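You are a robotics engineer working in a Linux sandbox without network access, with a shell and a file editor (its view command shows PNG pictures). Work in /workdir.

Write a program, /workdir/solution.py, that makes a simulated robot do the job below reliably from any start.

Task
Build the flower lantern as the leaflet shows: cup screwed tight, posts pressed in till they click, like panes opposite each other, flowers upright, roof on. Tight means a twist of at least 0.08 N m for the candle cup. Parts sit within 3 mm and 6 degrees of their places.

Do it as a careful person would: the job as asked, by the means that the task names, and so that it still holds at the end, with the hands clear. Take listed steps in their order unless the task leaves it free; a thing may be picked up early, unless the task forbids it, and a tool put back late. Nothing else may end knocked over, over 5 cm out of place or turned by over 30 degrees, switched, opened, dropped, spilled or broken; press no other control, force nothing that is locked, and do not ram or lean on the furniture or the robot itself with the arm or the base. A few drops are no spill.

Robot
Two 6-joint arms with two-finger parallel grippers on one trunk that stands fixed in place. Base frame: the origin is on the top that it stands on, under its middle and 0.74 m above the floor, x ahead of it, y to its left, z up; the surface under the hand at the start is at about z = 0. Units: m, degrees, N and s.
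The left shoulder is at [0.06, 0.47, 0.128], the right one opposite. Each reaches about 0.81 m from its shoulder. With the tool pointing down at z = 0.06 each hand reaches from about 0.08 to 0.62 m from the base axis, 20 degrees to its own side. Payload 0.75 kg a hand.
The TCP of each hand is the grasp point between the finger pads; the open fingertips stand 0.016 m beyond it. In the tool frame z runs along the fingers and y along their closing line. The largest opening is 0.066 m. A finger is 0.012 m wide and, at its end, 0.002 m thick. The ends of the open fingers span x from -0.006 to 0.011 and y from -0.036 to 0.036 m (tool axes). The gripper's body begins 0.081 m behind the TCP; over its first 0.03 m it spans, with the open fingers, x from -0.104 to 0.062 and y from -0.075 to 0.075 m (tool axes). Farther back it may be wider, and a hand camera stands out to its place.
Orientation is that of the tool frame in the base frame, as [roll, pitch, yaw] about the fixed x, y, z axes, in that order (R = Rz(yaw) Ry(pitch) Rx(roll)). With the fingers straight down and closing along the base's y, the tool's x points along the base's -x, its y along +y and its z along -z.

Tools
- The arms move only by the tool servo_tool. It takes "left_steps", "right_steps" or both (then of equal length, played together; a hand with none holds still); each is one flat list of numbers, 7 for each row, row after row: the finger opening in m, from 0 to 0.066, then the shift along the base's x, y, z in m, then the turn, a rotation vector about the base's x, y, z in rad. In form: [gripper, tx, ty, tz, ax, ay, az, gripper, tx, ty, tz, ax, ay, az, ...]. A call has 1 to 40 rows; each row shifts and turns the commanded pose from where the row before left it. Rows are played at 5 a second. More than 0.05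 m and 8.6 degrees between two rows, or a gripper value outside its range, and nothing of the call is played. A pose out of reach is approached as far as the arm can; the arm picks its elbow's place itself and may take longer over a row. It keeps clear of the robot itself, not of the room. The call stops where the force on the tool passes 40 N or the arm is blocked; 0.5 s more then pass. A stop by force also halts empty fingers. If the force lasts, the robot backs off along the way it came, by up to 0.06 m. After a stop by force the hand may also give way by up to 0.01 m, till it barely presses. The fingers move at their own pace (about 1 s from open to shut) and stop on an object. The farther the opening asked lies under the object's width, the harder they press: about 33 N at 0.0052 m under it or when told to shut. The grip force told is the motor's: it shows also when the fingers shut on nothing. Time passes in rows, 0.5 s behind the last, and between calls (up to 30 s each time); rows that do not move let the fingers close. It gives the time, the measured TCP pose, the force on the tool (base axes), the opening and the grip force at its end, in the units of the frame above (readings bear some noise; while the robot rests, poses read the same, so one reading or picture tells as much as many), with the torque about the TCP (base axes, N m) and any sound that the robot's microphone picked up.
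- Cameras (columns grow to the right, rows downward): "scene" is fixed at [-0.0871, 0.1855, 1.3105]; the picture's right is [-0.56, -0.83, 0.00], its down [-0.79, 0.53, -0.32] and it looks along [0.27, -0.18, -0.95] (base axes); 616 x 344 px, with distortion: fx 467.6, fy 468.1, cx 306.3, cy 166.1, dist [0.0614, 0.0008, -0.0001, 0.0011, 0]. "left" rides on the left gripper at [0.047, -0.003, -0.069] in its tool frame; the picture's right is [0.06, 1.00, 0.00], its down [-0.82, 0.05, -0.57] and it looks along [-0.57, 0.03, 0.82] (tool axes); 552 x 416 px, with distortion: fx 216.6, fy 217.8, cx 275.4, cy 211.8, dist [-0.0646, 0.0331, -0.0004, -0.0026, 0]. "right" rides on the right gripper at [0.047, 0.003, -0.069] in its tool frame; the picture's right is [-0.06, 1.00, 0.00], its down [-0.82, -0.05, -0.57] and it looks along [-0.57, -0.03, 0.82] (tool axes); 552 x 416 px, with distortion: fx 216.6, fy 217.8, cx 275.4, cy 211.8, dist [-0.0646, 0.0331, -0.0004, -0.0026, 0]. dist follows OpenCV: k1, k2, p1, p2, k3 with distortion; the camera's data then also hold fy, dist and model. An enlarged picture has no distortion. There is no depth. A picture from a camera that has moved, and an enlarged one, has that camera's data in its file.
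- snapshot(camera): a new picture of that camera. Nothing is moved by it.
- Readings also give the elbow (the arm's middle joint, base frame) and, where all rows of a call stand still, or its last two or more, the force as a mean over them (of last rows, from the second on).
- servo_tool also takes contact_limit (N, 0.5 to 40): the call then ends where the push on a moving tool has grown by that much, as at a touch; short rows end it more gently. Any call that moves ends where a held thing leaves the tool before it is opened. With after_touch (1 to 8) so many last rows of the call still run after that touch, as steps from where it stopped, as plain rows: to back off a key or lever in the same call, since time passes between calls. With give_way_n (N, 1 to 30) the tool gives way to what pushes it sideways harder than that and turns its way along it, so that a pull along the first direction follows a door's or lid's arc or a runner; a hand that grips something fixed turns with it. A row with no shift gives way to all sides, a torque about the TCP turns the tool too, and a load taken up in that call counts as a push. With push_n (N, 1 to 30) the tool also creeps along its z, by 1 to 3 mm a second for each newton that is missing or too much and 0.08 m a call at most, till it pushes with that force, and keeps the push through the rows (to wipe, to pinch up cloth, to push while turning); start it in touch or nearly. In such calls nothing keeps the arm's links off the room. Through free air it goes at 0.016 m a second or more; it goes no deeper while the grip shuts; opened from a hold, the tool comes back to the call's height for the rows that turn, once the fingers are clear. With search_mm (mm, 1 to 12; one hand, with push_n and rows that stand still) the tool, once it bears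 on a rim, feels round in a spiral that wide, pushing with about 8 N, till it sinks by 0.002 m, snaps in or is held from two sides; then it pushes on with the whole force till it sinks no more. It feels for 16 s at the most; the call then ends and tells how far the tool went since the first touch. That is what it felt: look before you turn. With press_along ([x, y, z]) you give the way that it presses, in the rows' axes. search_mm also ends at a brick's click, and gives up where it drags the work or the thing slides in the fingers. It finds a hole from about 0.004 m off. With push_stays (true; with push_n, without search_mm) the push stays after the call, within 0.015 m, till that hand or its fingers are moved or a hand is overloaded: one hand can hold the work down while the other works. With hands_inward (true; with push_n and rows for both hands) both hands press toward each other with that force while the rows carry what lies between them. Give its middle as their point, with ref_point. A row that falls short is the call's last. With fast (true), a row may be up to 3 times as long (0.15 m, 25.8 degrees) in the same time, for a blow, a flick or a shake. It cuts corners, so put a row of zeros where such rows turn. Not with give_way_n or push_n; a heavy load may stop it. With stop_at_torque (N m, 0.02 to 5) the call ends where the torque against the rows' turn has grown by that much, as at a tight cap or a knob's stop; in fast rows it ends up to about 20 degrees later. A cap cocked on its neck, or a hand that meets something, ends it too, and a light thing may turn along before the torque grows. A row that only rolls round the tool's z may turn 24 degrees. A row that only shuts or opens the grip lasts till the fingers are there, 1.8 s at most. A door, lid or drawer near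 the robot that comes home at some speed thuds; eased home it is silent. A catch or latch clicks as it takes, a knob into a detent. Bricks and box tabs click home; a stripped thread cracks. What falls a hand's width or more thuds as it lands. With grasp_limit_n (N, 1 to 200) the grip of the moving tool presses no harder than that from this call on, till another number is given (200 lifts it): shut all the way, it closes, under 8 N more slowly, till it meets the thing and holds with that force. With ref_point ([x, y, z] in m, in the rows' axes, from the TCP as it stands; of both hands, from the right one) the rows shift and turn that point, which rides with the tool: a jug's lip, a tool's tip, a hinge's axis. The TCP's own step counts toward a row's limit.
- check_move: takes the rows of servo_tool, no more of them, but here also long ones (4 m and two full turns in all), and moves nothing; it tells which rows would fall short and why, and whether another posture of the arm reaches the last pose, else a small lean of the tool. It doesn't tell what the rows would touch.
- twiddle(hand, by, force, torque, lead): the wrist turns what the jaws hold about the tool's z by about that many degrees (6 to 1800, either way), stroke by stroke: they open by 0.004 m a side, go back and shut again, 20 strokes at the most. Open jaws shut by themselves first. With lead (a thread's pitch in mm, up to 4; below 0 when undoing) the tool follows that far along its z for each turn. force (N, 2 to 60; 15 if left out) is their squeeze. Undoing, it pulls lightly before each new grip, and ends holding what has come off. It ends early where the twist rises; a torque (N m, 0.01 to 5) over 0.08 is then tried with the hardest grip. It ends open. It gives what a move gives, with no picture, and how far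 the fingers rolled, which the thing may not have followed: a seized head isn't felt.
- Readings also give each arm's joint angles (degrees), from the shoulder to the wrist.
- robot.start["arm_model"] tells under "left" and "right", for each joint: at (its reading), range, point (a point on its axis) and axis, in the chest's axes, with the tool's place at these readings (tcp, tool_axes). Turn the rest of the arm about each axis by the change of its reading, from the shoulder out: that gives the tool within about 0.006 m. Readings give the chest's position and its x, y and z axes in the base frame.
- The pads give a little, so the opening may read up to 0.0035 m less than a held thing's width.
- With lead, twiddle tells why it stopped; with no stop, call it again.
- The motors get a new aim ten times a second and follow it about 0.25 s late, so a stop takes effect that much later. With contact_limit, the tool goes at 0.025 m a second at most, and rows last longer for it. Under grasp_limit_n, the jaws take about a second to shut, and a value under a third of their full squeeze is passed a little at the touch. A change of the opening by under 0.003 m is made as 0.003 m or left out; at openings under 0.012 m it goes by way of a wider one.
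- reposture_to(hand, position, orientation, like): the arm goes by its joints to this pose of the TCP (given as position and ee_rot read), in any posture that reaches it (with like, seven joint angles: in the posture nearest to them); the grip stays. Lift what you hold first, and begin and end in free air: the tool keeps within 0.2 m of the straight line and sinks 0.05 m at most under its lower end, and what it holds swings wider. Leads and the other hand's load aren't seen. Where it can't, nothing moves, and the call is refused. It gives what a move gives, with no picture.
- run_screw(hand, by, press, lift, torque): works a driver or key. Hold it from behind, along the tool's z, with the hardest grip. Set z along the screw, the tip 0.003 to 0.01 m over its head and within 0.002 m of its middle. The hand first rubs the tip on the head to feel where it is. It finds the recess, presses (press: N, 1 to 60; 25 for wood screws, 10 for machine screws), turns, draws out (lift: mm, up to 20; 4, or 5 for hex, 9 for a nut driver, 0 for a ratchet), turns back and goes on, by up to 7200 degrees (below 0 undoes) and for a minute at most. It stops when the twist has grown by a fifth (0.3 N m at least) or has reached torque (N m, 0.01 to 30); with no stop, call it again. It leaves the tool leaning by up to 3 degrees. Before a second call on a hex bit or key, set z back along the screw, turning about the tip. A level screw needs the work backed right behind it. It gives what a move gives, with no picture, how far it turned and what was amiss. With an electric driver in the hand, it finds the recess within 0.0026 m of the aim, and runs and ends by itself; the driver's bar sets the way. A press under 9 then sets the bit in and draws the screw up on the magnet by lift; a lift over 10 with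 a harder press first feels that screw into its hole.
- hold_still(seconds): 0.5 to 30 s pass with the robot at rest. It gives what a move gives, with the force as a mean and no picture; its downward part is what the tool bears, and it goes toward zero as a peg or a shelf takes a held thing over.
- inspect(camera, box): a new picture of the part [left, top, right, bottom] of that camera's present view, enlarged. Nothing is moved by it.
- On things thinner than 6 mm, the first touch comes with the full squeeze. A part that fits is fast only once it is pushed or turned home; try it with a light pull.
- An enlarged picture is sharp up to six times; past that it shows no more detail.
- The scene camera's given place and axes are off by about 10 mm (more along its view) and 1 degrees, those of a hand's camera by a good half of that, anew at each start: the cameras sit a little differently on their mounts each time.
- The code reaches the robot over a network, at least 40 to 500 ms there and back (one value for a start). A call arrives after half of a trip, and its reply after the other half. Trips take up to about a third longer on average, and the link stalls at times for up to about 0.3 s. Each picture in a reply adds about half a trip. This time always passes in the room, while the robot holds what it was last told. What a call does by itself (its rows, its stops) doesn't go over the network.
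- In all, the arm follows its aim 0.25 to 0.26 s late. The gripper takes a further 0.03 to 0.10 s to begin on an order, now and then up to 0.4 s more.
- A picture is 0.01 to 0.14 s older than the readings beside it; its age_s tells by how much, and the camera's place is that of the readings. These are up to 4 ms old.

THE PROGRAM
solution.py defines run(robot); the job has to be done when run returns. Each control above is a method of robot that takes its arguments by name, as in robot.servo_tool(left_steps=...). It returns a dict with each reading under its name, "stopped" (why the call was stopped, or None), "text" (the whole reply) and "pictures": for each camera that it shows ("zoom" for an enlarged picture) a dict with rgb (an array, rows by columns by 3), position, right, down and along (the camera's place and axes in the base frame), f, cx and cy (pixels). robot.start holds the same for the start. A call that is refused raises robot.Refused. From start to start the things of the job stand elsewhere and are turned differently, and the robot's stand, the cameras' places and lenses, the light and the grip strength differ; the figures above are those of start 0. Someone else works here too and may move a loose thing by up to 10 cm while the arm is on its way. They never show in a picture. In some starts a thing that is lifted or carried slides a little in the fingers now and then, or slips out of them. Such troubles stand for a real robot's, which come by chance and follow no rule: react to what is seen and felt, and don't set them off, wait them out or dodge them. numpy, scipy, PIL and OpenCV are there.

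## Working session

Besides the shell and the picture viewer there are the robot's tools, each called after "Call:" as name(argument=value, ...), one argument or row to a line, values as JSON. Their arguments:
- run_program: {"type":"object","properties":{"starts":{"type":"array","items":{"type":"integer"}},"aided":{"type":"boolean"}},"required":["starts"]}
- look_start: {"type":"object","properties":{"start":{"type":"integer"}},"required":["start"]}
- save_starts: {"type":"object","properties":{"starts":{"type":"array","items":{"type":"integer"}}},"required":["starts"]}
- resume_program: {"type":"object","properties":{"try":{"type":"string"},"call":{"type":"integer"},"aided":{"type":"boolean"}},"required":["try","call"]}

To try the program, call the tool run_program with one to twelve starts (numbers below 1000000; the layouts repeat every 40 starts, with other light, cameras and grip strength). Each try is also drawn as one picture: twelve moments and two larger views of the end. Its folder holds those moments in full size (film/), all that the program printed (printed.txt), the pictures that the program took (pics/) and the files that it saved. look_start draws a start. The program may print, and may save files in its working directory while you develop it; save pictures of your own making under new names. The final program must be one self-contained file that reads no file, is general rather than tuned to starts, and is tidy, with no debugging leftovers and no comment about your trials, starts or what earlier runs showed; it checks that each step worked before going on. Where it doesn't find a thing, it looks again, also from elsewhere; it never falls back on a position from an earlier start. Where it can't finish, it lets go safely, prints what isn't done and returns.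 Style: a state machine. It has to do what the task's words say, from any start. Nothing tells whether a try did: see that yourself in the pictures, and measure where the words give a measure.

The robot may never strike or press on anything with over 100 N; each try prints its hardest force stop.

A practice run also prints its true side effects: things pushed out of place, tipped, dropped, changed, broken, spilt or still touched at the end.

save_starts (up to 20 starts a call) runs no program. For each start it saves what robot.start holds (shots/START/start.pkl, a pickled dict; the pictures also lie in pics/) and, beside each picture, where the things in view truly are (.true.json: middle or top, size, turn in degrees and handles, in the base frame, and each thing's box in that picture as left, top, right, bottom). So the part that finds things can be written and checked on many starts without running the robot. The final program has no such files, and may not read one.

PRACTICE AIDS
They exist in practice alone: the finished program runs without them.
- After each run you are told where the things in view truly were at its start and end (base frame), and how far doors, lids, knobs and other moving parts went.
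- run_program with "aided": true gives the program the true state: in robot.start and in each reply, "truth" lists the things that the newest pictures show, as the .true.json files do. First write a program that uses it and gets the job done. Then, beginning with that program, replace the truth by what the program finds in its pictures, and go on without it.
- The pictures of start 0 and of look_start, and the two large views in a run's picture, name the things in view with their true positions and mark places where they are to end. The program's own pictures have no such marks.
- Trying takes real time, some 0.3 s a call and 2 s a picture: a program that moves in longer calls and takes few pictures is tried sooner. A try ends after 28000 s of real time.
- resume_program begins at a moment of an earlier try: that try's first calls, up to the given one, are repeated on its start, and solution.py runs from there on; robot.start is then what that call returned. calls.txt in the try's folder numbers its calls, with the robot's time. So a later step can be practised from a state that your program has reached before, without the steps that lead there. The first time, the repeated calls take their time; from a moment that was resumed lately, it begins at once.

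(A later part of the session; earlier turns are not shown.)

```bash
cd /workdir && cat src/g_scene.py
```

```text
# ---------------------------------------------------------------- the scene

class Colour:
    """A material's look: its redness and yellowness, how widely they vary, and its range of lightness."""

    def __init__(self, hue, width, lightness=(15, 256)):
        self.hue, self.width, self.lightness = np.array(hue), np.array(width), lightness

    def likeness(self, colours):
        lit = (colours[:, 0] > self.lightness[0]) & (colours[:, 0] < self.lightness[1])
        return lit * np.exp(-0.5 * (((colours[:, 1:] - self.hue) / self.width) ** 2).sum(1))


GREY = Colour((0.03, 0.02), (0.08, 0.06), (40, 160))
GREEN = Colour((0.0, 0.14), (0.05, 0.08))
BROWN = Colour((0.53, 0.39), (0.14, 0.11), (15, 125))
GOLD = Colour((0.46, 0.72), (0.2, 0.13))
YELLOW = Colour((0.16, 0.56), (0.17, 0.14), (100, 256))
WHITE = Colour((0.04, 0.04), (0.08, 0.06), (100, 256))
PALE = Colour((0.12, 0.01), (0.15, 0.07), (150, 256))


class Kind:
    """What the parts of one kind have in common.

    width is their size between the fingers and opening that of the fingers round them.  At the height entry
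    over its seat a part can first touch the lantern, and below the height guided it is surely on its way in.
    It looks the same when turned about its z by the angle symmetry.
    """

    def __init__(self, shape, colour, symmetry, height, width, opening, entry, guided):
        self.shape, self.colour, self.symmetry = shape, colour, symmetry
        self.height, self.width, self.opening, self.entry, self.guided = mm(height, width, opening, entry, guided)
        self.balls = np.column_stack([shape.table[::11, :3], np.zeros(len(shape.table[::11]))])

    def fits(self, gap):
        """Whether fingers that have shut to this gap hold such a part."""
        return max(self.width - 5 * MM, 1 * MM) < gap < self.width + 2.5 * MM

    def is_started(self, T, goal):
        """Whether a part at pose T is in its seat, though maybe not home."""
        x, y, z = apply(inv(goal), T[:3, 3])
        return np.hypot(x, y) < 4 * MM and z < self.guided and T[2, 2] > 0.99

    def outline(self, T):
        return apply(T, self.balls[::3, :3])

    def copies(self, T):
        return [T @ turn(EZ, about) for about in range(0, 360, self.symmetry)]


CUP = Kind(cup_shape(), GOLD, 15, height=26, width=45.5, opening=66, entry=8.2, guided=5.5)
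CANDLE = Kind(candle_shape(), YELLOW, 15, height=56, width=38, opening=62, entry=13.5, guided=8)
POST = Kind(post_shape(), BROWN, 90, height=139, width=16, opening=38, entry=11.5, guided=8)
PANE = Kind(pane_shape(), PALE, 180, height=112, width=3, opening=22, entry=130, guided=105)
ROOF = Kind(roof_shape(), BROWN, 180, height=58, width=16, opening=42, entry=12.2, guided=7)


class Part(Body):
    """A part of the lantern: lost, stored in the rack or a stand, loose, or fitted at its seat."""

    def __init__(self, kind, name, T=None):
        super().__init__(kind.shape, T, spread(mm(1, 1, 0.3), np.array([1, 1, 1.5])))
        self.kind, self.name, self.seat, self.store = kind, name, None, T
        self.stored = self.examined = T is not None


class Scene:
    """All that is known of the things on the table, kept up to date from the hand cameras.

    The body lantern is the plinth with all that has been fitted to it.
    """

    CREEP = spread(mm(0.2, 0.2, 0.02), np.array([0.01, 0.01, 0.15]))

    def __init__(self, robot):
        self.arms = [Arm(robot, 'left'), Arm(robot, 'right')]
        self.board = self.lantern = None
        self.parts, self.leaflets = [], []

    def jolt(self):
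        """Notes that the lantern, which stands loose, may have been pushed."""
        self.lantern.cov = spread(mm(2, 2, 0.02), np.array([0.01, 0.01, 2.5]))

    def other(self, arm):
        return self.arms[arm is self.arms[0]]

    def set_seat(self, part, seat):
        """Makes a part one with the lantern, or takes it out again if seat is None."""
        if seat is None:
            part.T = self.lantern.T @ part.seat
        part.seat, self.lantern.shape = seat, plinth_shape()
        for fitted in self.parts:
            if fitted.seat is not None:
                self.lantern.shape.attach(fitted.shape, fitted.seat, edges=fitted.kind is POST)

    def is_over_board(self, point):
        return (np.abs(apply(inv(self.board.T), point)[:2]) < BOARD_HALF).all()

    def bodies(self):
        for arm in self.arms:
            if arm.held:
                arm.held.T = arm.tool @ arm.grip
        return [body for body in (self.board, self.lantern, *(part for part in self.parts if part.seat is None))
                if body and (body is self.board or not body.lost)]

    def surroundings(self, near=()):
        """The table, the robot's own feet, the leaflets, and the zone of the neighbouring work to the left.

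        That zone draws back from the points in near, where the job's own things lie.
        """
        fixed = Shape()
        fixed.box((0, 0, -0.5), (4, 4, 1), edges=False)
        fixed.rod((-0.01, 0, 0), (-0.03, 0, 1), 50 * MM)
        for arm in self.arms:
            foot = arm.kin.shoulder * (1, 1, 0)
            fixed.rod(foot, arm.kin.shoulder + mm(0, 0, 30), 75 * MM)
            fixed.rod(foot, foot + mm(0, 0, 12), 105 * MM)
        corners = apply(self.board.T, [(x * BOARD_HALF[0], BOARD_HALF[1], 0) for x in (-1, 1)])
        border = max([corners[:, 1].max() + 45 * MM, *(point[1] + 70 * MM for point in near)])
        fixed.box((0.35, border + 0.2, 0), (0.3, 0.4, 0.096), edges=False)
        fixed.box((0.35, border + 0.18, 0), (0.3, 0.4, 2 * BOARD_TOP), edges=False)
        return [Body(fixed, np.eye(4)), *self.leaflets]

    def obstacles(self, without=(), extra=(), near=()):
        return Obstacles([body for body in self.bodies() if body not in without] + self.surroundings(near) + [*extra])

    def zoom_box(self, view, points):
        """A box of the picture's own proportions round some points, or None if enlarging it is no use."""
        pixels = view.project(points)
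        pixels = pixels[view.clear(pixels)]
        if len(pixels) < 3:
            return None
        size = np.array([view.width, view.height])
        share = max(((np.ptp(pixels, axis=0) + 24) / size).max(), 1 / 5)
        corner = np.clip((pixels.min(0) + pixels.max(0) - size * share) / 2, 0, size * (1 - share))
        return np.r_[corner, corner + size * share] if share < 0.75 else None

    def shoot(self, arms, focus=None):
        """New pictures from these arms, with enlarged ones of the points in focus."""
        views = []
        for arm in arms:
            picture = arm.picture()
            eye = arm.eye(arm.q)
            own = [arm.view(picture, eye, arm.gap)]
            box = None if focus is None else self.zoom_box(own[0], focus)
            if box is not None:
                own.append(arm.view(arm.picture(box), eye, arm.gap))
            for view in own:
                view.hiders = [self.other(arm).body()]
            views += own
        return views

    def marks(self):
        stored = [part for part in self.parts if part.stored]
        return [body for body in (self.board, self.lantern, *stored) if not body.lost]

    def try_calibration(self, view):
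        """Fits a view's camera alone, and tells how much of the board it then finds."""
        fit = Fit([(view, mark) for mark in self.marks()], [view.eye], self.bodies(), tries=8000)
        found, count = fit.seen_by(view.eye)
        return found / (count + 40)

    def calibrate(self, views, tries=1500):
        """Finds the cameras' poses from the board and the lantern, and lets the arms learn from them."""
        eyes, before = list(dict.fromkeys(view.eye for view in views)), self.lantern.T
        fit = Fit(list(itertools.product(views, self.marks())), [*eyes, self.lantern], self.bodies(), tries=tries)
        if fit.support.get(self.lantern, 0) > 0.5 and fit.count[self.lantern] > 30:
            self.lantern.cov = fit.covariance(self.lantern) + self.CREEP
        else:
            self.lantern.T = before
        for eye, prior in zip(eyes, fit.prior):
            found, count = fit.seen_by(eye)
            if count > 60 and found > 0.55 * count:
                eye.arm.sightings.append((eye.q, *fit.evidence(eye)))
                eye.arm.learn()
                eye.cov = fit.covariance(eye) + spread(0.4 * MM, 0.05)
            else:
                eye.T = prior
        return fit

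    def look(self, arms, focus=None, doubted=None):
        """New calibrated views.  What they should show plainly but do not is marked as lost."""
        views = self.shoot(arms, focus)
        if not self.board.lost:
            fit = self.calibrate(views)
            count = sum(fit.count.values())
            self.board.lost = count > 200 and sum(fit.support[mark] * fit.count[mark] for mark in fit.count) < 0.4 * count
        if self.board.lost:
            return views
        exempt = [self.board, doubted, *(arm.held for arm in self.arms)]
        for body in self.bodies():
            if body not in exempt and self.is_missing(body, views):
                body.lost = True
        return views

    def missing(self):
        return [body for body in (self.board, self.lantern, *self.parts) if body.lost]

    def insist(self):
        """Nothing goes on while something may be anywhere."""
        for body in self.missing():
            raise Trouble(f'the {body.name} is not where it was')

    def is_missing(self, body, views):
        wide = list({view.eye: view for view in reversed(views)}.values())
        if sum(len(Match(view, body, self.bodies()).at) for view in wide) < 60:
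            return False
        return self.measure(body, wide, body.cov + spread(1 * MM, 1), tries=400).support < 0.35

    def measure(self, part, views, cov, T=None, tries=1500, lenient=False):
        """Fits a part to calibrated views, from where it is thought to be.  Gives the fitted body.

        A lenient fit allows for the cameras' poses being slightly off.
        """
        hiders = [body for body in self.bodies() if body is not part]
        body = Body(part.shape, part.T if T is None else T, cov)
        eyes = list(dict.fromkeys(view.eye for view in views)) if lenient else []
        fit = Fit([(view, body) for view in views], [body, *eyes], hiders, tries=tries)
        for eye, prior in zip(eyes, fit.prior[1:]):
            eye.T = prior
        body.cov = fit.covariance(body)
        body.support, body.count = fit.support[body], fit.count[body]
        return body
```

```bash
cd /workdir && cat src/a_geometry.py src/b_kinematics.py src/c_shapes.py
```

```text
"""Builds the flower lantern with two arms, guided by the hand cameras.

Every part is found by fitting its edges to pictures.  The same fits calibrate the arms as the job
goes on.  A planner picks the hand and the grasp for each part, and a state machine works through the
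leaflet's steps and checks each of them.  Lengths are in metres, poses are 4 x 4 matrices.
"""
import functools
import itertools

import cv2
import numpy as np
from scipy.ndimage import binary_closing, label
from scipy.spatial.distance import cdist
from scipy.spatial.transform import Rotation

MM = 1e-3
DEG = np.pi / 180
EX, EY, EZ = np.eye(3)


# ---------------------------------------------------------------- poses

def unit(v):
    v = np.asarray(v, float)
    return v / (np.linalg.norm(v, axis=-1, keepdims=True) + 1e-12)


def norm(v):
    return float(np.linalg.norm(v))


def pose(rotation=None, position=None):
    T = np.eye(4)
    if rotation is not None:
        T[:3, :3] = rotation
    if position is not None:
        T[:3, 3] = position
    return T


def shift(x=0.0, y=0.0, z=0.0):
    return pose(position=(x, y, z))


def rodrigues(vector):
    return cv2.Rodrigues(np.array(vector, float))[0]


def rotvec(R):
    return Rotation.from_matrix(R[:3, :3]).as_rotvec()


def turn(axis, degrees):
    return pose(rodrigues(unit(axis) * degrees * DEG))


def inv(T):
    return pose(T[:3, :3].T, -T[:3, :3].T @ T[:3, 3])


def apply(T, points):
    return np.asarray(points, float) @ T[:3, :3].T + T[:3, 3]


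def carry(T, balls):
    """Balls (centre and radius) moved by T."""
    return np.column_stack([apply(T, balls[:, :3]), balls[:, 3]])


def nudge(six):
    """The pose made of a shift and a rotation vector."""
    return pose(rodrigues(six[3:]), six[:3])


def as_six(T):
    return np.r_[T[:3, 3], rotvec(T)]


def moved(T, offset):
    """T shifted along the base's axes."""
    return pose(T[:3, :3], T[:3, 3] + offset)


def raised(T, height):
    return moved(T, EZ * height)


def backed(T, distance):
    return T @ shift(z=-distance)


def blend(A, B, share):
    return pose(rodrigues(rotvec(B @ inv(A)) * share) @ A[:3, :3], A[:3, 3] + (B[:3, 3] - A[:3, 3]) * share)


def apart(A, B):
    """Distance and angle (degrees) between two poses."""
    return norm(A[:3, 3] - B[:3, 3]), norm(rotvec(A[:3, :3] @ B[:3, :3].T)) / DEG


def angle(u, v):
    return float(np.arccos(np.clip(unit(u) @ unit(v), -1, 1))) / DEG


def heading(v):
    return float(np.arctan2(v[1], v[0])) / DEG


def align(u, v):
    """The least rotation that takes direction u to direction v."""
    axis = np.cross(u, v)
    if norm(axis) < 1e-9:
        axis = np.cross(u, EX if abs(unit(u)[0]) < 0.9 else EY)
    return turn(axis, angle(u, v))


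def frame(z, y):
    """The orientation with this z axis whose y axis is nearest to the given one."""
    z = unit(z)
    x = unit(np.cross(y, z))
    return np.column_stack([x, np.cross(z, x), z])


def nearest(poses, T):
    return min(poses, key=lambda other: apart(other, T)[1])


def skew(v):
    return np.array([[0, -v[2], v[1]], [v[2], 0, -v[0]], [-v[1], v[0], 0.0]])


def spread(position, degrees):
    """Covariance of a pose from its standard deviations, one for all axes or one for each."""
    return np.diag(np.r_[np.ones(3) * position, np.ones(3) * degrees * DEG] ** 2)



def spread_about(T, cov):
    """A body's covariance in its own axes, from one that is given at the pose T in those axes."""
    R = T[:3, :3]
    change = np.block([[R, skew(T[:3, 3]) @ R], [np.zeros((3, 3)), R]])
    return change @ cov @ change.T

# ---------------------------------------------------------------- arm kinematics

def _about_y(a):
    c, s = np.cos(a), np.sin(a)
    return np.array([[c, 0, s], [0, 1, 0], [-s, 0, c]])


def _about_z(a):
    c, s = np.cos(a), np.sin(a)
    return np.array([[c, -s, 0], [s, c, 0], [0, 0, 1]])


class Kinematics:
    """One arm's six joints (radians), with the link lengths that the robot tells."""

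    JOINTS = [0, 1, 3, 4, 5, 6]

    def __init__(self, start, hand):
        model = start['arm_model'][hand]
        points, axes = np.array(model['point']), np.array(model['axis'])
        self.sense = np.sign(axes[0][2])
        self.shoulder = np.round(points[1] + start['chest position'], 3)
        self.upper = norm(points[3] - points[1])
        self.fore = norm(points[5] - points[3])
        self.hand = norm(model['tcp'] - points[5])
        link = points[3] - points[1]
        outward = np.cross(axes[1], EZ)
        self.bend = np.arctan2(link @ outward, link[2]) - model['at'][1] * DEG
        self.limits = np.array(model['range'])[self.JOINTS] * DEG

    def chain(self, q):
        """The tool's pose, and a point and the axis of every joint."""
        R1 = _about_z(self.sense * q[0])
        elbow = self.shoulder + R1 @ _about_y(q[1] + self.bend)[:, 2] * self.upper
        R3 = R1 @ _about_y(q[1] + q[2])
        wrist = elbow + R3[:, 2] * self.fore
        R4 = R3 @ _about_z(self.sense * q[3])
        R6 = R4 @ _about_y(q[4]) @ _about_z(self.sense * q[5])
        points = np.array([self.shoulder, self.shoulder, elbow, wrist, wrist, wrist])
        axes = np.array([self.sense * EZ, R1[:, 1], R1[:, 1], self.sense * R3[:, 2], R4[:, 1], self.sense * R6[:, 2]])
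        return pose(R6, wrist + R6[:, 2] * self.hand), points, axes

    def forward(self, q):
        return self.chain(q)[0]

    def jacobian(self, q):
        """Shift of the TCP and turn of the tool, in base axes, for each joint."""
        T, points, axes = self.chain(q)
        return np.vstack([np.cross(axes, T[:3, 3] - points).T, axes.T])

    def inverse(self, T):
        """Joint angles with the elbow up and the wrist bent down, or None out of reach."""
        w = T[:3, 3] - T[:3, 2] * self.hand - self.shoulder
        reach = norm(w)
        cosine = (reach ** 2 - self.upper ** 2 - self.fore ** 2) / (2 * self.upper * self.fore)
        if abs(cosine) >= 1:
            return None
        knee = np.arccos(cosine)
        lean = np.arctan2(np.hypot(w[0], w[1]), w[2]) - np.arctan2(self.fore * np.sin(knee),
                                                                   self.upper + self.fore * cosine)
        swing = np.arctan2(w[1], w[0])
        W = (_about_z(swing) @ _about_y(lean + knee)).T @ T[:3, :3]
        return np.array([self.sense * swing, lean - self.bend, knee + self.bend,
                         self.sense * np.arctan2(W[1, 2], W[0, 2]), np.arccos(np.clip(W[2, 2], -1, 1)),
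                         self.sense * np.arctan2(W[2, 1], -W[2, 0])])

    def slack(self, q):
        """How far (degrees) a posture is from the joints' ends and from the singular postures."""
        if q is None:
            return -90.0
        ends = np.minimum(q - self.limits[:, 0], self.limits[:, 1] - q).min()
        return min(ends, q[2] - self.bend - 8 * DEG, q[4] - 10 * DEG, 125 * DEG - abs(q[3]),
                   164 * DEG - q[2], 130 * DEG - abs(q[0])) / DEG


# ---------------------------------------------------------------- shapes

# How a material differs from what lies round it, in (lightness, redness, yellowness).
ANY = (0.0, 0.0, 0.0)
DARK = (-1.0, 0.0, 0.0)
SLATE = (-0.7, 0.0, -0.7)
WALNUT = (-0.35, 0.93, 0.0)
BRASS = (0.0, 0.25, 0.97)
BEECH = (0.0, 0.8, 0.6)
PAPER = (0.8, 0.0, -0.6)
FELT = (-0.3, -0.85, -0.45)


class Shape:
    """Points on the edges of a rigid thing, and the solids with which it hides other things."""

    def __init__(self):
        self.parts = []      # point, tangent, the two faces' normals, tint, crease weight, step, rank
        self.boxes = []      # centre, half sizes
        self.rods = []       # first end, second end, radius
        self.balls = np.zeros((0, 4))
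        self.outlines = []   # rods whose outline is an edge, with their tint
        self._table = None

    def _add(self, points, tangents, first, second, tint, crease, step):
        n = len(points)
        rank = np.abs(np.arange(n) - n // 2)
        self.parts.append(np.column_stack([
            points, *(np.broadcast_to(np.array(v, float), (n, 3)) for v in (tangents, first, second, tint)),
            np.full(n, crease), np.full(n, step), rank]))

    def edge(self, a, b, first, second, tint=ANY, crease=0.5):
        """A straight edge between two faces.  A negative crease weight marks the rim of a dark hole."""
        a, b = np.array(a, float), np.array(b, float)
        length = norm(b - a)
        n = max(1, int(length / MM - 0.537))
        at = (np.arange(n) - (n - 1) / 2) * MM + length / 2
        self._add(a + at[:, None] * unit(b - a), unit(b - a), first, second, tint, crease, MM)

    def ring(self, centre, axis, radius, tint=ANY, crease=0.5, hole=False):
        """The rim of a rod's end, or of a round hole, in a face that looks along the axis."""
        n = max(16, int(2 * np.pi * radius / MM))
        u = unit(np.cross(axis, EX if abs(axis[0]) < 0.9 else EY))
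        a = np.arange(n)[:, None] * 2 * np.pi / n
        out = np.cos(a) * u + np.sin(a) * np.cross(axis, u)
        self._add(centre + radius * out, np.cross(axis, out), axis, -out if hole else out, tint, crease,
                  2 * np.pi * radius / n)

    def box(self, centre, size, tint=ANY, crease=0.5, edges=True, solid=True, skip=()):
        """A box; no edges are made on the faces in skip, given as (axis, sign)."""
        centre, half = np.array(centre, float), np.array(size, float) / 2
        if solid:
            self.boxes.append((centre, half))
        for k, si, sj in itertools.product(range(3), (-1, 1), (-1, 1)) if edges else ():
            i, j = (k + 1) % 3, (k + 2) % 3
            if (i, si) not in skip and (j, sj) not in skip:
                first, second, along = si * np.eye(3)[i], sj * np.eye(3)[j], np.eye(3)[k] * half
                middle = centre + (first + second) * half
                self.edge(middle - along, middle + along, first, second, tint, crease)

    def square_hole(self, centre, size, tint=DARK, crease=-1.0):
        for inward in (EX, EY, -EX, -EY):
            middle, along = centre - inward * size / 2, np.cross(EZ, inward) * size / 2
            self.edge(middle - along, middle + along, EZ, inward, tint, crease)

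    def rod(self, a, b, radius, tint=ANY, ends=(True, True), crease=0.5, solid=True):
        a, b = np.array(a, float), np.array(b, float)
        if solid:
            self.rods.append((a, b, radius))
        self.outlines.append((a, b, radius, tint))
        for end, other, wanted in ((a, b, ends[0]), (b, a, ends[1])):
            if wanted:
                self.ring(end, unit(end - other), radius, tint, crease)

    def attach(self, other, T, edges):
        """Adds another shape's solids, and its edges if wanted, at a pose that is square to this one."""
        R = T[:3, :3]
        self.boxes += [(apply(T, centre), np.abs(R @ half)) for centre, half in other.boxes]
        self.rods += [(apply(T, a), apply(T, b), radius) for a, b, radius in other.rods]
        if edges:
            self.outlines += [(apply(T, a), apply(T, b), *rest) for a, b, *rest in other.outlines]
            turned = (other.table[:, 3:12].reshape(-1, 3) @ R.T).reshape(-1, 9)
            self.parts.append(np.column_stack([apply(T, other.table[:, :3]), turned, other.table[:, 12:]]))

    @property
    def table(self):
        if self._table is None:
            self._table = np.vstack(self.parts) if self.parts else np.zeros((0, 18))
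        return self._table

    def samples(self, eye, focal, gap):
        """The edge points that face an eye, about gap pixels apart.

        Gives points, tangents, the side on which the tint lies, tints and weights.
        """
        table = self.table
        for a, b, radius, tint in self.outlines:
            axis = unit(b - a)
            across = (eye - a) - axis * ((eye - a) @ axis)
            if norm(across) > radius * 1.05:
                cosine = radius / norm(across)
                for side in (-1, 1):
                    out = unit(across) * cosine + side * np.cross(axis, unit(across)) * np.sqrt(1 - cosine ** 2)
                    line = Shape()
                    line.edge(a + out * radius, b + out * radius, unit(across), unit(out - unit(across)), tint)
                    table = np.vstack([table, line.parts[0]])
        ray = eye - table[:, :3]
        distance = np.linalg.norm(ray, axis=1)
        ray /= distance[:, None]
        first, second = (ray * table[:, 6:9]).sum(1) > 0, (ray * table[:, 9:12]).sum(1) > 0
        pixels = table[:, 16] * focal / distance * np.linalg.norm(np.cross(table[:, 3:6], ray), axis=1)
        stride = np.maximum(1, np.round(gap / (pixels + 1e-3)))
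        hole = table[:, 15] < 0
        weight = np.where(hole, first * -table[:, 15], np.where(first & second, table[:, 15], 1.0 * (first | second)))
        keep = (weight > 0) & (table[:, 17] % stride == 0)
        inward = np.where(hole[:, None], table[:, 9:12], -np.where(first[:, None], table[:, 9:12], table[:, 6:9]))
        tint = table[:, 12:15] * (hole | (first != second))[:, None]
        return table[keep, :3], table[keep, 3:6], inward[keep], tint[keep], weight[keep]

    def hides(self, eye, points, grow=-0.3 * MM):
        """Which points lie behind this shape's solids; all in its own frame."""
        hidden = np.zeros(len(points), bool)
        ray = points - eye
        ray = np.where(np.abs(ray) < 1e-9, 1e-9, ray)
        for centre, half in self.boxes:
            a, b = (centre - half - grow - eye) / ray, (centre + half + grow - eye) / ray
            enter, leave = np.minimum(a, b).max(1), np.maximum(a, b).min(1)
            hidden |= (enter < leave) & (enter < 1) & (leave > 0)
        for a, b, radius in self.rods:
            axis = unit(b - a)
            height, rise = (eye - a) @ axis, ray @ axis
            rise = np.where(np.abs(rise) < 1e-9, 1e-9, rise)
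            off, run = (eye - a) - height * axis, ray - rise[:, None] * axis
            qa, qb = (run ** 2).sum(1) + 1e-15, run @ off
            square = qb ** 2 - qa * (off @ off - (radius + grow) ** 2)
            root = np.sqrt(np.maximum(square, 0))
            low, high = (-grow - height) / rise, (norm(b - a) + grow - height) / rise
            enter = np.maximum((-qb - root) / qa, np.minimum(low, high))
            leave = np.minimum((-qb + root) / qa, np.maximum(low, high))
            hidden |= (square > 0) & (enter < leave) & (enter < 1) & (leave > 0)
        if len(self.balls):
            centres, length = self.balls[:, :3] - eye, np.linalg.norm(ray, axis=1)[:, None]
            along = ray @ centres.T / length
            inside = (centres ** 2).sum(1) - along ** 2 < (1.2 * self.balls[:, 3]) ** 2
            hidden |= (inside & (along > 0) & (along < length)).any(1)
        return hidden


class Obstacles:
    """The solids of some bodies, stacked to tell quickly how far a set of balls is from them."""

    def __init__(self, bodies):
        frames, halves, rounded, balls = [], [], [], [np.zeros((0, 4))]
        for body in bodies:
            for centre, half in body.shape.boxes:
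                frames.append(inv(body.T @ shift(*centre)))
                halves.append(half)
                rounded.append(False)
            for a, b, radius in body.shape.rods:
                frames.append(inv(body.T @ shift(*(a + b) / 2) @ align(EZ, b - a)))
                halves.append((radius, radius, norm(b - a) / 2))
                rounded.append(True)
            balls.append(carry(body.T, body.shape.balls))
        self.frames, self.halves = np.reshape(frames, (-1, 4, 4)), np.reshape(halves, (-1, 3, 1))
        self.rounded, self.balls = np.array(rounded, bool), np.vstack(balls)

    def clearance(self, balls):
        local = np.abs(self.frames[:, :3, :3] @ balls[:, :3].T + self.frames[:, :3, 3:])
        local[self.rounded, 0] = np.hypot(local[self.rounded, 0], local[self.rounded, 1])
        local[self.rounded, 1] = 0
        beyond = local - self.halves
        distance = np.sqrt((np.maximum(beyond, 0) ** 2).sum(1)) + np.minimum(beyond.max(1), 0)
        between = cdist(self.balls[:, :3], balls[:, :3]) - self.balls[:, 3:]
        return float((np.vstack([distance, between]) - balls[:, 3]).min())
```

```bash
cd /workdir && cat src/d_things.py src/e_vision.py
```

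```text
# ---------------------------------------------------------------- the things of the job
# The board's frame lies on the table under the plinth's middle: x away from the robot, y to its left.
# A part's frame lies in the middle of its foot, with z up.

BOARD_TOP = 10.8 * MM
BOARD_HALF = np.array([140, 340]) * MM
PLINTH_TOP = 30.4 * MM
STUD_TOP = 38.6 * MM
PITCH = 48 * MM            # from the lantern's middle to a post, along x and along y
CORNERS = [(1, -1), (-1, -1), (1, 1), (-1, 1)]
RACK_PLACES = [np.array([x, 305]) * MM for x in (-85, -25, 35, 95)]
STAND_PLACES = [np.array(p) * MM for p in ((60, -155), (-60, -155), (60, -280), (-60, -280))]


def mm(*values):
    return np.array(values, float) * MM


def board_shape():
    """The felt's rim, with the rack and the stands that are fixed to it."""
    shape = Shape()
    for out, reach, half in ((EX, 140.4, 340), (-EX, 140.4, 340), (EY, 340.3, 140), (-EY, 340.3, 140)):
        middle, along = (out * reach + EZ * 9.9) * MM, np.cross(EZ, out) * half * MM
        shape.edge(middle - along, middle + along, EZ, -out, FELT, crease=-0.4)
    shape.box(mm(0, 0, 0), mm(280, 680, 2 * 10.8 - 1), edges=False)
    shape.box(mm(5, 305, 16), mm(215, 35, 10.4), BEECH, crease=0.3)
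    for x, y in STAND_PLACES:
        shape.box((x, y, 18.3 * MM), mm(23.7, 69.6, 15), BEECH, crease=0.3)
    return shape


def plinth_shape():
    shape = Shape()
    shape.box(mm(0, 0, 20.5), mm(130, 130, 19.5), SLATE)
    for x, y in CORNERS:
        shape.square_hole(np.array([x * PITCH, y * PITCH, PLINTH_TOP]), 10.2 * MM, crease=-1.5)
    shape.rod(EZ * PLINTH_TOP, mm(0, 0, 37.7), 3.05 * MM, BRASS, ends=(False, True))
    return shape


def cup_shape():
    shape = Shape()
    shape.rod(mm(0, 0, 9), mm(0, 0, 25.7), 22.75 * MM, BRASS)
    shape.rod(mm(0, 0, 0), mm(0, 0, 9), 14.1 * MM, BRASS, ends=(True, False))
    shape.ring(mm(0, 0, 25.7), EZ, 20.5 * MM, ANY, crease=-1.0, hole=True)
    return shape


def candle_shape():
    shape = Shape()
    shape.rod(mm(0, 0, 0), mm(0, 0, 52.2), 18.9 * MM, BRASS)
    shape.ring(mm(0, 0, 54.8), EZ, 17 * MM, BRASS)
    return shape


def post_shape():
    shape = Shape()
    shape.box(mm(0, 0, 69.4), mm(16, 16, 114.8), WALNUT, skip=[(2, -1), (2, 1)])
    for out, side in itertools.product((EX, EY, -EX, -EY), (-1, 1)):
        across = np.cross(EZ, out) * side
        lip, top = (out * 8 + across * 1.7) * MM, (out * 8 + EZ * 126.8) * MM
        shape.edge(lip + mm(0, 0, 20), lip + mm(0, 0, 118), out, -across, DARK, crease=-0.7)
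        shape.edge(top + across * 4.2 * MM, top + across * 7.9 * MM, EZ, out, WALNUT)
    shape.rod(mm(0, 0, 126.8), mm(0, 0, 137), 3.5 * MM, BRASS, ends=(False, True))
    shape.ring(mm(0, 0, 139), EZ, 1.75 * MM, BRASS)
    return shape


def pane_shape():
    shape = Shape()
    shape.box(mm(0, 0, 56), mm(3.05, 87.1, 112), PAPER, crease=0.1)
    return shape


def roof_shape():
    shape = Shape()
    shape.box(mm(0, 0, 4.7), mm(129.9, 129.9, 9.4), WALNUT)
    shape.square_hole(mm(0, 0, 9.4), 54 * MM, ANY)
    for x, y in CORNERS:
        shape.ring(np.array([x * PITCH, y * PITCH, 9.4 * MM]), EZ, 3.65 * MM, DARK, crease=-1.0, hole=True)
    shape.rod(mm(0, -22.1, 49.9), mm(0, 22.1, 49.9), 7.85 * MM)
    for side in (-1, 1):
        shape.rod(mm(0, side * 40.1, 9.4), mm(0, side * 40.1, 40), 2.15 * MM, BRASS, ends=(False, False))
    return shape


def leaflet_body(foot, right, left):
    """The room that a leaflet takes, from where its foot is.  It leans back."""
    shape = Shape()
    shape.box((0.1, 0, 0.15), (0.2, left - right, 0.3), edges=False)
    return Body(shape, shift(foot, (left + right) / 2) @ turn(EY, 27))


def finger_points(side, gap):
    """Corners of a finger in the tool's frame: those of its blade and those of its root."""
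    blade = mm((8.8, 0, 14.7), (-1.1, 0, 14.7), (8.8, 1.4, 14.7), (-1.1, 1.4, 14.7), (17, 4, -27), (17, 20, -27),
               (-30, 8, -66), (-30, 36, -66), (5, 8, -66), (5, 36, -66))
    arc = np.radians([-30, 0, 30, 60, 90, 130, 180])
    root = mm(*[(14 + 17 * np.sin(a), y, -46 + 17 * np.cos(a)) for a in arc for y in (3, 42)])
    return [(points + (0, gap / 2, 0)) * (1, side, 1) for points in (blade, root)]


def finger_shape(gap):
    """The straight parts of the fingers' outline, as the hand's own camera sees them."""
    shape = Shape()
    for side in (-1, 1):
        near, far, outer = finger_points(side, gap)[0][:3]
        for a, b, inward in ((outer, outer + mm(6.26, side * 14.33, -32), (-1, -side * 0.3, -0.6)),
                             (near, far, (0, side, -0.3)),
                             (far, far + mm(-19.82, side * 5.48, -55), (0.3, side, 0))):
            shape.edge(a, b, (0.57, 0, -0.82), unit(inward), DARK, crease=-1.0)
    return shape



@functools.lru_cache(maxsize=None)
def hand_balls(gap):
    """The gripper as balls in the tool's frame, for an opening in whole millimetres."""
    balls = [(50, 0, -80, 15), (30, 0, -85, 9), (-10, 0, -115, 36), (-60, 0, -125, 22), (-85, 6, -120, 26),
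             (-85, -6, -120, 26), (-100, 6, -115, 23), (-100, -6, -115, 23), (0, 0, -160, 38), (0, 0, -200, 44)]
    balls += [(0, y, z, 20) for y in np.linspace(-59, 59, 7) for z in (-85, -97)]
    for side in (-1, 1):
        balls += [(x, side * (gap / 2 + 16), -62, 13) for x in (-7, 7)]
        for back in (1.2, 6, 12, 20, 29, 39, 50, 61):
            inner, outer = 0.1 * back, min(1.4 + 0.45 * back, 27)
            radius = (outer - inner) / 2
            balls += [(x, side * (gap / 2 + inner + radius), 14.7 - back, radius)
                      for x in np.linspace(-1.1 - 0.36 * back + radius, 8.8 + 0.33 * back - radius, 4)]
    return mm(*balls)

# ---------------------------------------------------------------- pictures and edge fitting

class Body:
    """Something with a pose, and a covariance (in its own axes) that tells how well that is known."""

    def __init__(self, shape, T, cov=None):
        self.shape, self.T, self.cov, self.lost = shape, T, cov, T is None


class View:
    """A picture, taken by the camera body eye."""

    def __init__(self, picture, eye):
        self.rgb, self.eye, self.hiders = picture['rgb'], eye, []
        self.focal = np.array([picture['f'], picture.get('fy', picture['f'])])
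        self.centre = np.array([picture['cx'], picture['cy']])
        self.lens = np.array(picture.get('dist', np.zeros(5)), float)
        self.height, self.width = self.rgb.shape[:2]
        self.blocked = np.zeros((self.height, self.width), np.uint8)
        mix = np.array([[0.3, 0.5, 0.2], [1.0, -1.0, 0.0], [0.35, 0.35, -0.7]], np.float32)
        self.colour = cv2.GaussianBlur(self.rgb.astype(np.float32) @ mix.T, (0, 0), 0.6)

    def pixels(self, points):
        """Where points given in the camera's frame lie in the picture."""
        depth = np.maximum(points[:, 2], 1e-4)
        x, y = points[:, 0] / depth, points[:, 1] / depth
        k1, k2, p1, p2, k3 = self.lens
        r2 = np.minimum(x * x + y * y, 9.0)
        gain = 1 + r2 * (k1 + r2 * (k2 + r2 * k3))
        return np.column_stack([x * gain + 2 * p1 * x * y + p2 * (r2 + 2 * x * x),
                                y * gain + p1 * (r2 + 2 * y * y) + 2 * p2 * x * y]) * self.focal + self.centre

    def project(self, points):
        return self.pixels(apply(inv(self.eye.T), np.reshape(points, (-1, 3))))

    def clear(self, pixels, border=3):
        """Which pixels lie in the picture and are not behind a finger."""
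        u, v = np.clip(np.round(pixels), -1, 1e4).astype(int).T
        inside = (u >= border) & (v >= border) & (u < self.width - border) & (v < self.height - border)
        return inside & (self.blocked[v * inside, u * inside] == 0)

    def block(self, points, margin):
        """Marks the convex outline of points, given in the camera's frame, as not to be used."""
        points = points[points[:, 2] > 4 * MM]
        if len(points) >= 3:
            flat = points[:, :2] / points[:, 2:]
            corners = flat[cv2.convexHull(flat.astype(np.float32), returnPoints=False).ravel()]
            rim = np.vstack([np.linspace(a, b, 12, endpoint=False) for a, b in zip(corners, np.roll(corners, -1, 0))])
            outline = np.clip(self.pixels(np.column_stack([rim, np.ones(len(rim))])), -2e4, 2e4)
            outline = np.round(outline).astype(np.int32)
            cv2.fillPoly(self.blocked, [outline], 1)
            cv2.polylines(self.blocked, [outline], True, 1, max(1, int(2 * margin)))

    def shows(self, points, hiders=()):
        """Which points are in the picture, with nothing in front of them."""
        seen = apply(inv(self.eye.T), points)
        keep = (seen[:, 2] > 15 * MM) & self.clear(self.pixels(seen))
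        for body in dict.fromkeys((*hiders, *self.hiders)) if keep.any() else ():
            keep[keep] = ~body.shape.hides(apply(inv(body.T), self.eye.T[:3, 3]), apply(inv(body.T), points[keep]))
        return keep

    def read(self, pixels):
        pixels = pixels.astype(np.float32)
        return cv2.remap(self.colour, pixels[..., 0], pixels[..., 1], cv2.INTER_LINEAR, borderMode=cv2.BORDER_REPLICATE)

    def colours(self, points):
        """The lightness at some points, and the redness and yellowness there as shares of it."""
        u, v = np.clip(np.round(self.project(points)), 0, (self.width - 1, self.height - 1)).astype(int).T
        colour = self.colour[v, u]
        return np.column_stack([colour[:, 0], colour[:, 1:] / (colour[:, :1] + 10)])


class Match:
    """A body's edge points in one view, each with the picture's edges that could belong to it."""

    PEAKS = 5

    def __init__(self, view, body, hiders, gap=4.0):
        self.view, self.body = view, body
        to_camera = inv(view.eye.T) @ body.T
        eye = inv(to_camera)[:3, 3]
        points, tangents, inward, tint, weight = body.shape.samples(eye, view.focal[0], gap)
        keep = view.shows(apply(body.T, points), (body, *hiders))
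        self.points, self.tint, self.weight = points[keep], tint[keep], weight[keep]
        seen = apply(to_camera, self.points)
        self.at = view.pixels(seen)
        along = unit(view.pixels(seen + 1e-5 * tangents[keep] @ to_camera[:3, :3].T) - self.at)
        self.normal = along[:, ::-1] * (1, -1)
        side = view.pixels(seen + 1e-5 * inward[keep] @ to_camera[:3, :3].T) - self.at
        self.normal *= np.where((self.normal * side).sum(1) < 0, -1, 1)[:, None]
        self.offsets = self.strength = None

    def linear(self):
        """How far each point has moved across its edge, and how that changes with the body's and the eye's pose."""
        to_camera = inv(self.view.eye.T) @ self.body.T
        seen = apply(to_camera, self.points)
        at = self.view.pixels(seen)
        slope = np.column_stack([((self.view.pixels(seen + 1e-6 * e) - at) * self.normal).sum(1) * 1e6
                                 for e in np.eye(3)])
        own = slope @ to_camera[:3, :3]
        return (((at - self.at) * self.normal).sum(1), np.hstack([own, np.cross(self.points, own)]),
                -np.hstack([slope, np.cross(seen, slope)]))

    def search(self, reach):
        """Finds the strongest changes of colour within reach pixels across each edge point."""
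        n, far = len(self.at), int(np.ceil(reach.max())) + 2
        steps = np.arange(-far, far + 1.0)
        line = self.at[:, None] + steps[None, :, None] * self.normal[:, None]
        along = self.normal[:, None, ::-1] * (1.2, -1.2)
        profile = (self.view.read(line) + self.view.read(line + along) + self.view.read(line - along)) / 3
        change = np.gradient(profile, axis=1) / (0.35 + profile[..., :1] / 200)
        size = np.linalg.norm(change, axis=2) + 1e-6
        agree = (change * self.tint[:, None]).sum(2) / size
        usable = self.view.clear(line.reshape(-1, 2), 1).reshape(n, -1) & (np.abs(steps) <= reach[:, None])
        left, middle, right = size[:, :-2], size[:, 1:-1], size[:, 2:]
        peak = (middle > left) & (middle >= right) & usable[:, 1:-1]
        fraction = 0.5 * (left - right) / np.minimum(left - 2 * middle + right, -1e-6)
        favour = np.where(self.tint.any(1)[:, None], np.clip(0.6 + 1.2 * agree[:, 1:-1], 0.1, 1), 0.8)
        strength = peak * favour * middle ** 2 / (middle ** 2 + 25) * (0.6 + 0.4 * middle / (middle + 20))
        best = np.argsort(-strength, axis=1)[:, :self.PEAKS]
        self.strength = np.take_along_axis(strength, best, 1)
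        self.offsets = np.take_along_axis(steps[1:-1] + np.clip(fraction, -0.5, 0.5), best, 1)


class Fit:
    """Moves the free bodies (cameras among them) till their edges lie on those of the pictures.

    pairs lists (view, body).  Afterwards support[body] is the share of a body's edge points that found an edge.
    """

    NOISE = 1.0      # pixels, for one edge point
    STRAY = 0.08     # strength of "no edge here"

    def __init__(self, pairs, free, hiders=(), rounds=2, tries=1200):
        self.pairs, self.free, self.hiders = pairs, list(free), hiders
        self.prior = [body.T.copy() for body in self.free]
        size = 6 * len(self.free)
        self.cov = np.zeros((size, size))
        for k, body in enumerate(self.free):
            self.cov[6 * k:6 * k + 6, 6 * k:6 * k + 6] = body.cov + 1e-12 * np.eye(6)
        self.stiffness = np.linalg.inv(self.cov)
        self.information = np.zeros((size, size))
        self.support, self.count, self.matches = {}, {}, []
        for k in range(rounds + 1):
            if not self._match(wide=k == 0):
                break
            if k == 0:
                self._move(self._explore(tries))
            else:
                for width in (1.5, 0.7) if k == 1 else (0.7,):
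                    self._linearise()
                    self._move(self._settle(np.zeros(size), [width] * 3))
        self._report()

    def _match(self, wide):
        matches = [Match(view, body, self.hiders, 6.0 if wide else 4.0) for view, body in self.pairs]
        self.matches = [m for m in matches if len(m.at)]
        if not self.matches:
            return False
        self._linearise()
        doubt = np.sqrt(((self.slopes @ self.cov) * self.slopes).sum(1))
        self.doubt = float(np.median(doubt))
        reach = np.clip(3 * doubt + 3, 4, 70) if wide else np.clip(3 * doubt + 3, 4, 6)
        for match, part in zip(self.matches, np.split(reach, np.cumsum([len(m.at) for m in self.matches])[:-1])):
            match.search(part)
        self.offsets = np.vstack([m.offsets for m in self.matches])
        self.strength = np.vstack([m.strength for m in self.matches])
        self.weight = np.concatenate([m.weight for m in self.matches])
        return True

    def _linearise(self):
        gone, rows = [], []
        for match in self.matches:
            distance, by_body, by_eye = match.linear()
            row = np.zeros((len(distance), 6 * len(self.free)))
            for k, body in enumerate(self.free):
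                row[:, 6 * k:6 * k + 6] += (body is match.body) * by_body + (body is match.view.eye) * by_eye
            gone.append(distance)
            rows.append(row)
        self.gone, self.slopes = np.concatenate(gone), np.vstack(rows)
        self.drift = np.concatenate([as_six(inv(T) @ body.T) for T, body in zip(self.prior, self.free)])

    def _likeness(self, step, width):
        miss = self.offsets - (self.gone + self.slopes @ step)[:, None]
        return self.strength * np.exp(-0.5 * (miss / width) ** 2), miss

    def _score(self, step, width):
        like = self._likeness(step, width)[0].max(1)
        off = self.drift + step
        return self.weight @ np.log1p(like / self.STRAY) / 4 - 0.5 * off @ self.stiffness @ off

    def _settle(self, step, widths):
        for width in widths:
            like, miss = self._likeness(step, width)
            total = like.sum(1)
            weight = self.weight * total / (total + self.STRAY) / max(self.NOISE, width) ** 2
            pull = (like * miss).sum(1) / (total + 1e-12)
            self.information = self.slopes.T @ (self.slopes * weight[:, None])
            step = step + np.linalg.solve(self.information + self.stiffness,
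                                          self.slopes.T @ (weight * pull) - self.stiffness @ (self.drift + step))
        return step

    def _explore(self, tries):
        """Tries many poses drawn from the prior, settles the best of them and keeps the winner."""
        size = len(self.drift)
        first = float(np.clip(self.doubt / 3, 1.2, 6.0))
        grid = np.arange(-80.0, 81.0)
        table = (self.strength[..., None] * np.exp(-0.5 * ((self.offsets[..., None] - grid) / first) ** 2)).max(1)
        table = (np.log1p(table / self.STRAY) * self.weight[:, None]).astype(np.float32)
        draws = np.random.default_rng(0).normal(size=(tries, size)) * 1.2
        steps = draws @ np.linalg.cholesky(self.cov).T
        index = np.clip(np.round(steps @ self.slopes.T + 80), 0, 160).astype(int)
        scores = table[np.arange(len(table)), index].sum(1) / 4 - 0.25 * (draws ** 2).sum(1)
        widths = np.repeat(np.geomspace(first, 1.0, 4), 2)
        seeds = [np.zeros(size), *steps[np.argsort(-scores)[:8]]]
        return max((self._settle(seed, widths) for seed in seeds), key=lambda step: self._score(step, 1.0))

    def _move(self, step):
        for k, body in enumerate(self.free):
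            body.T = body.T @ nudge(step[6 * k:6 * k + 6])

    def _report(self):
        self.posterior = np.linalg.inv(self.information + self.stiffness)
        for _, body in self.pairs:
            self.support[body], self.count[body] = 0.0, 0.0
        if self.matches:
            self._linearise()
            like = self._likeness(np.zeros(len(self.drift)), 1.0)[0].max(1)
            found = np.split(like > 0.2, np.cumsum([len(m.at) for m in self.matches])[:-1])
            for match, hits in zip(self.matches, found):
                match.found = hits
                self.support[match.body] += match.weight @ hits
                self.count[match.body] += match.weight.sum()
        for body in self.support:
            self.support[body] /= max(self.count[body], 1.0)

    def covariance(self, body):
        k = 6 * self.free.index(body)
        return self.posterior[k:k + 6, k:k + 6]

    def seen_by(self, eye):
        """The weight of the edge points that a camera found, and of those that it should have."""
        own = [match for match in self.matches if match.view.eye is eye]
        return sum(match.weight @ match.found for match in own), sum(match.weight.sum() for match in own)

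    def evidence(self, body):
        """The pose and covariance that the pictures alone give a body, with its prior taken out."""
        stiffness = np.linalg.inv(body.cov)
        cov = np.linalg.inv(np.linalg.inv(self.covariance(body)) - stiffness + np.linalg.inv(spread(5 * MM, 1.5)))
        step = as_six(inv(self.prior[self.free.index(body)]) @ body.T)
        return body.T @ nudge(cov @ stiffness @ step), 2 * cov
```

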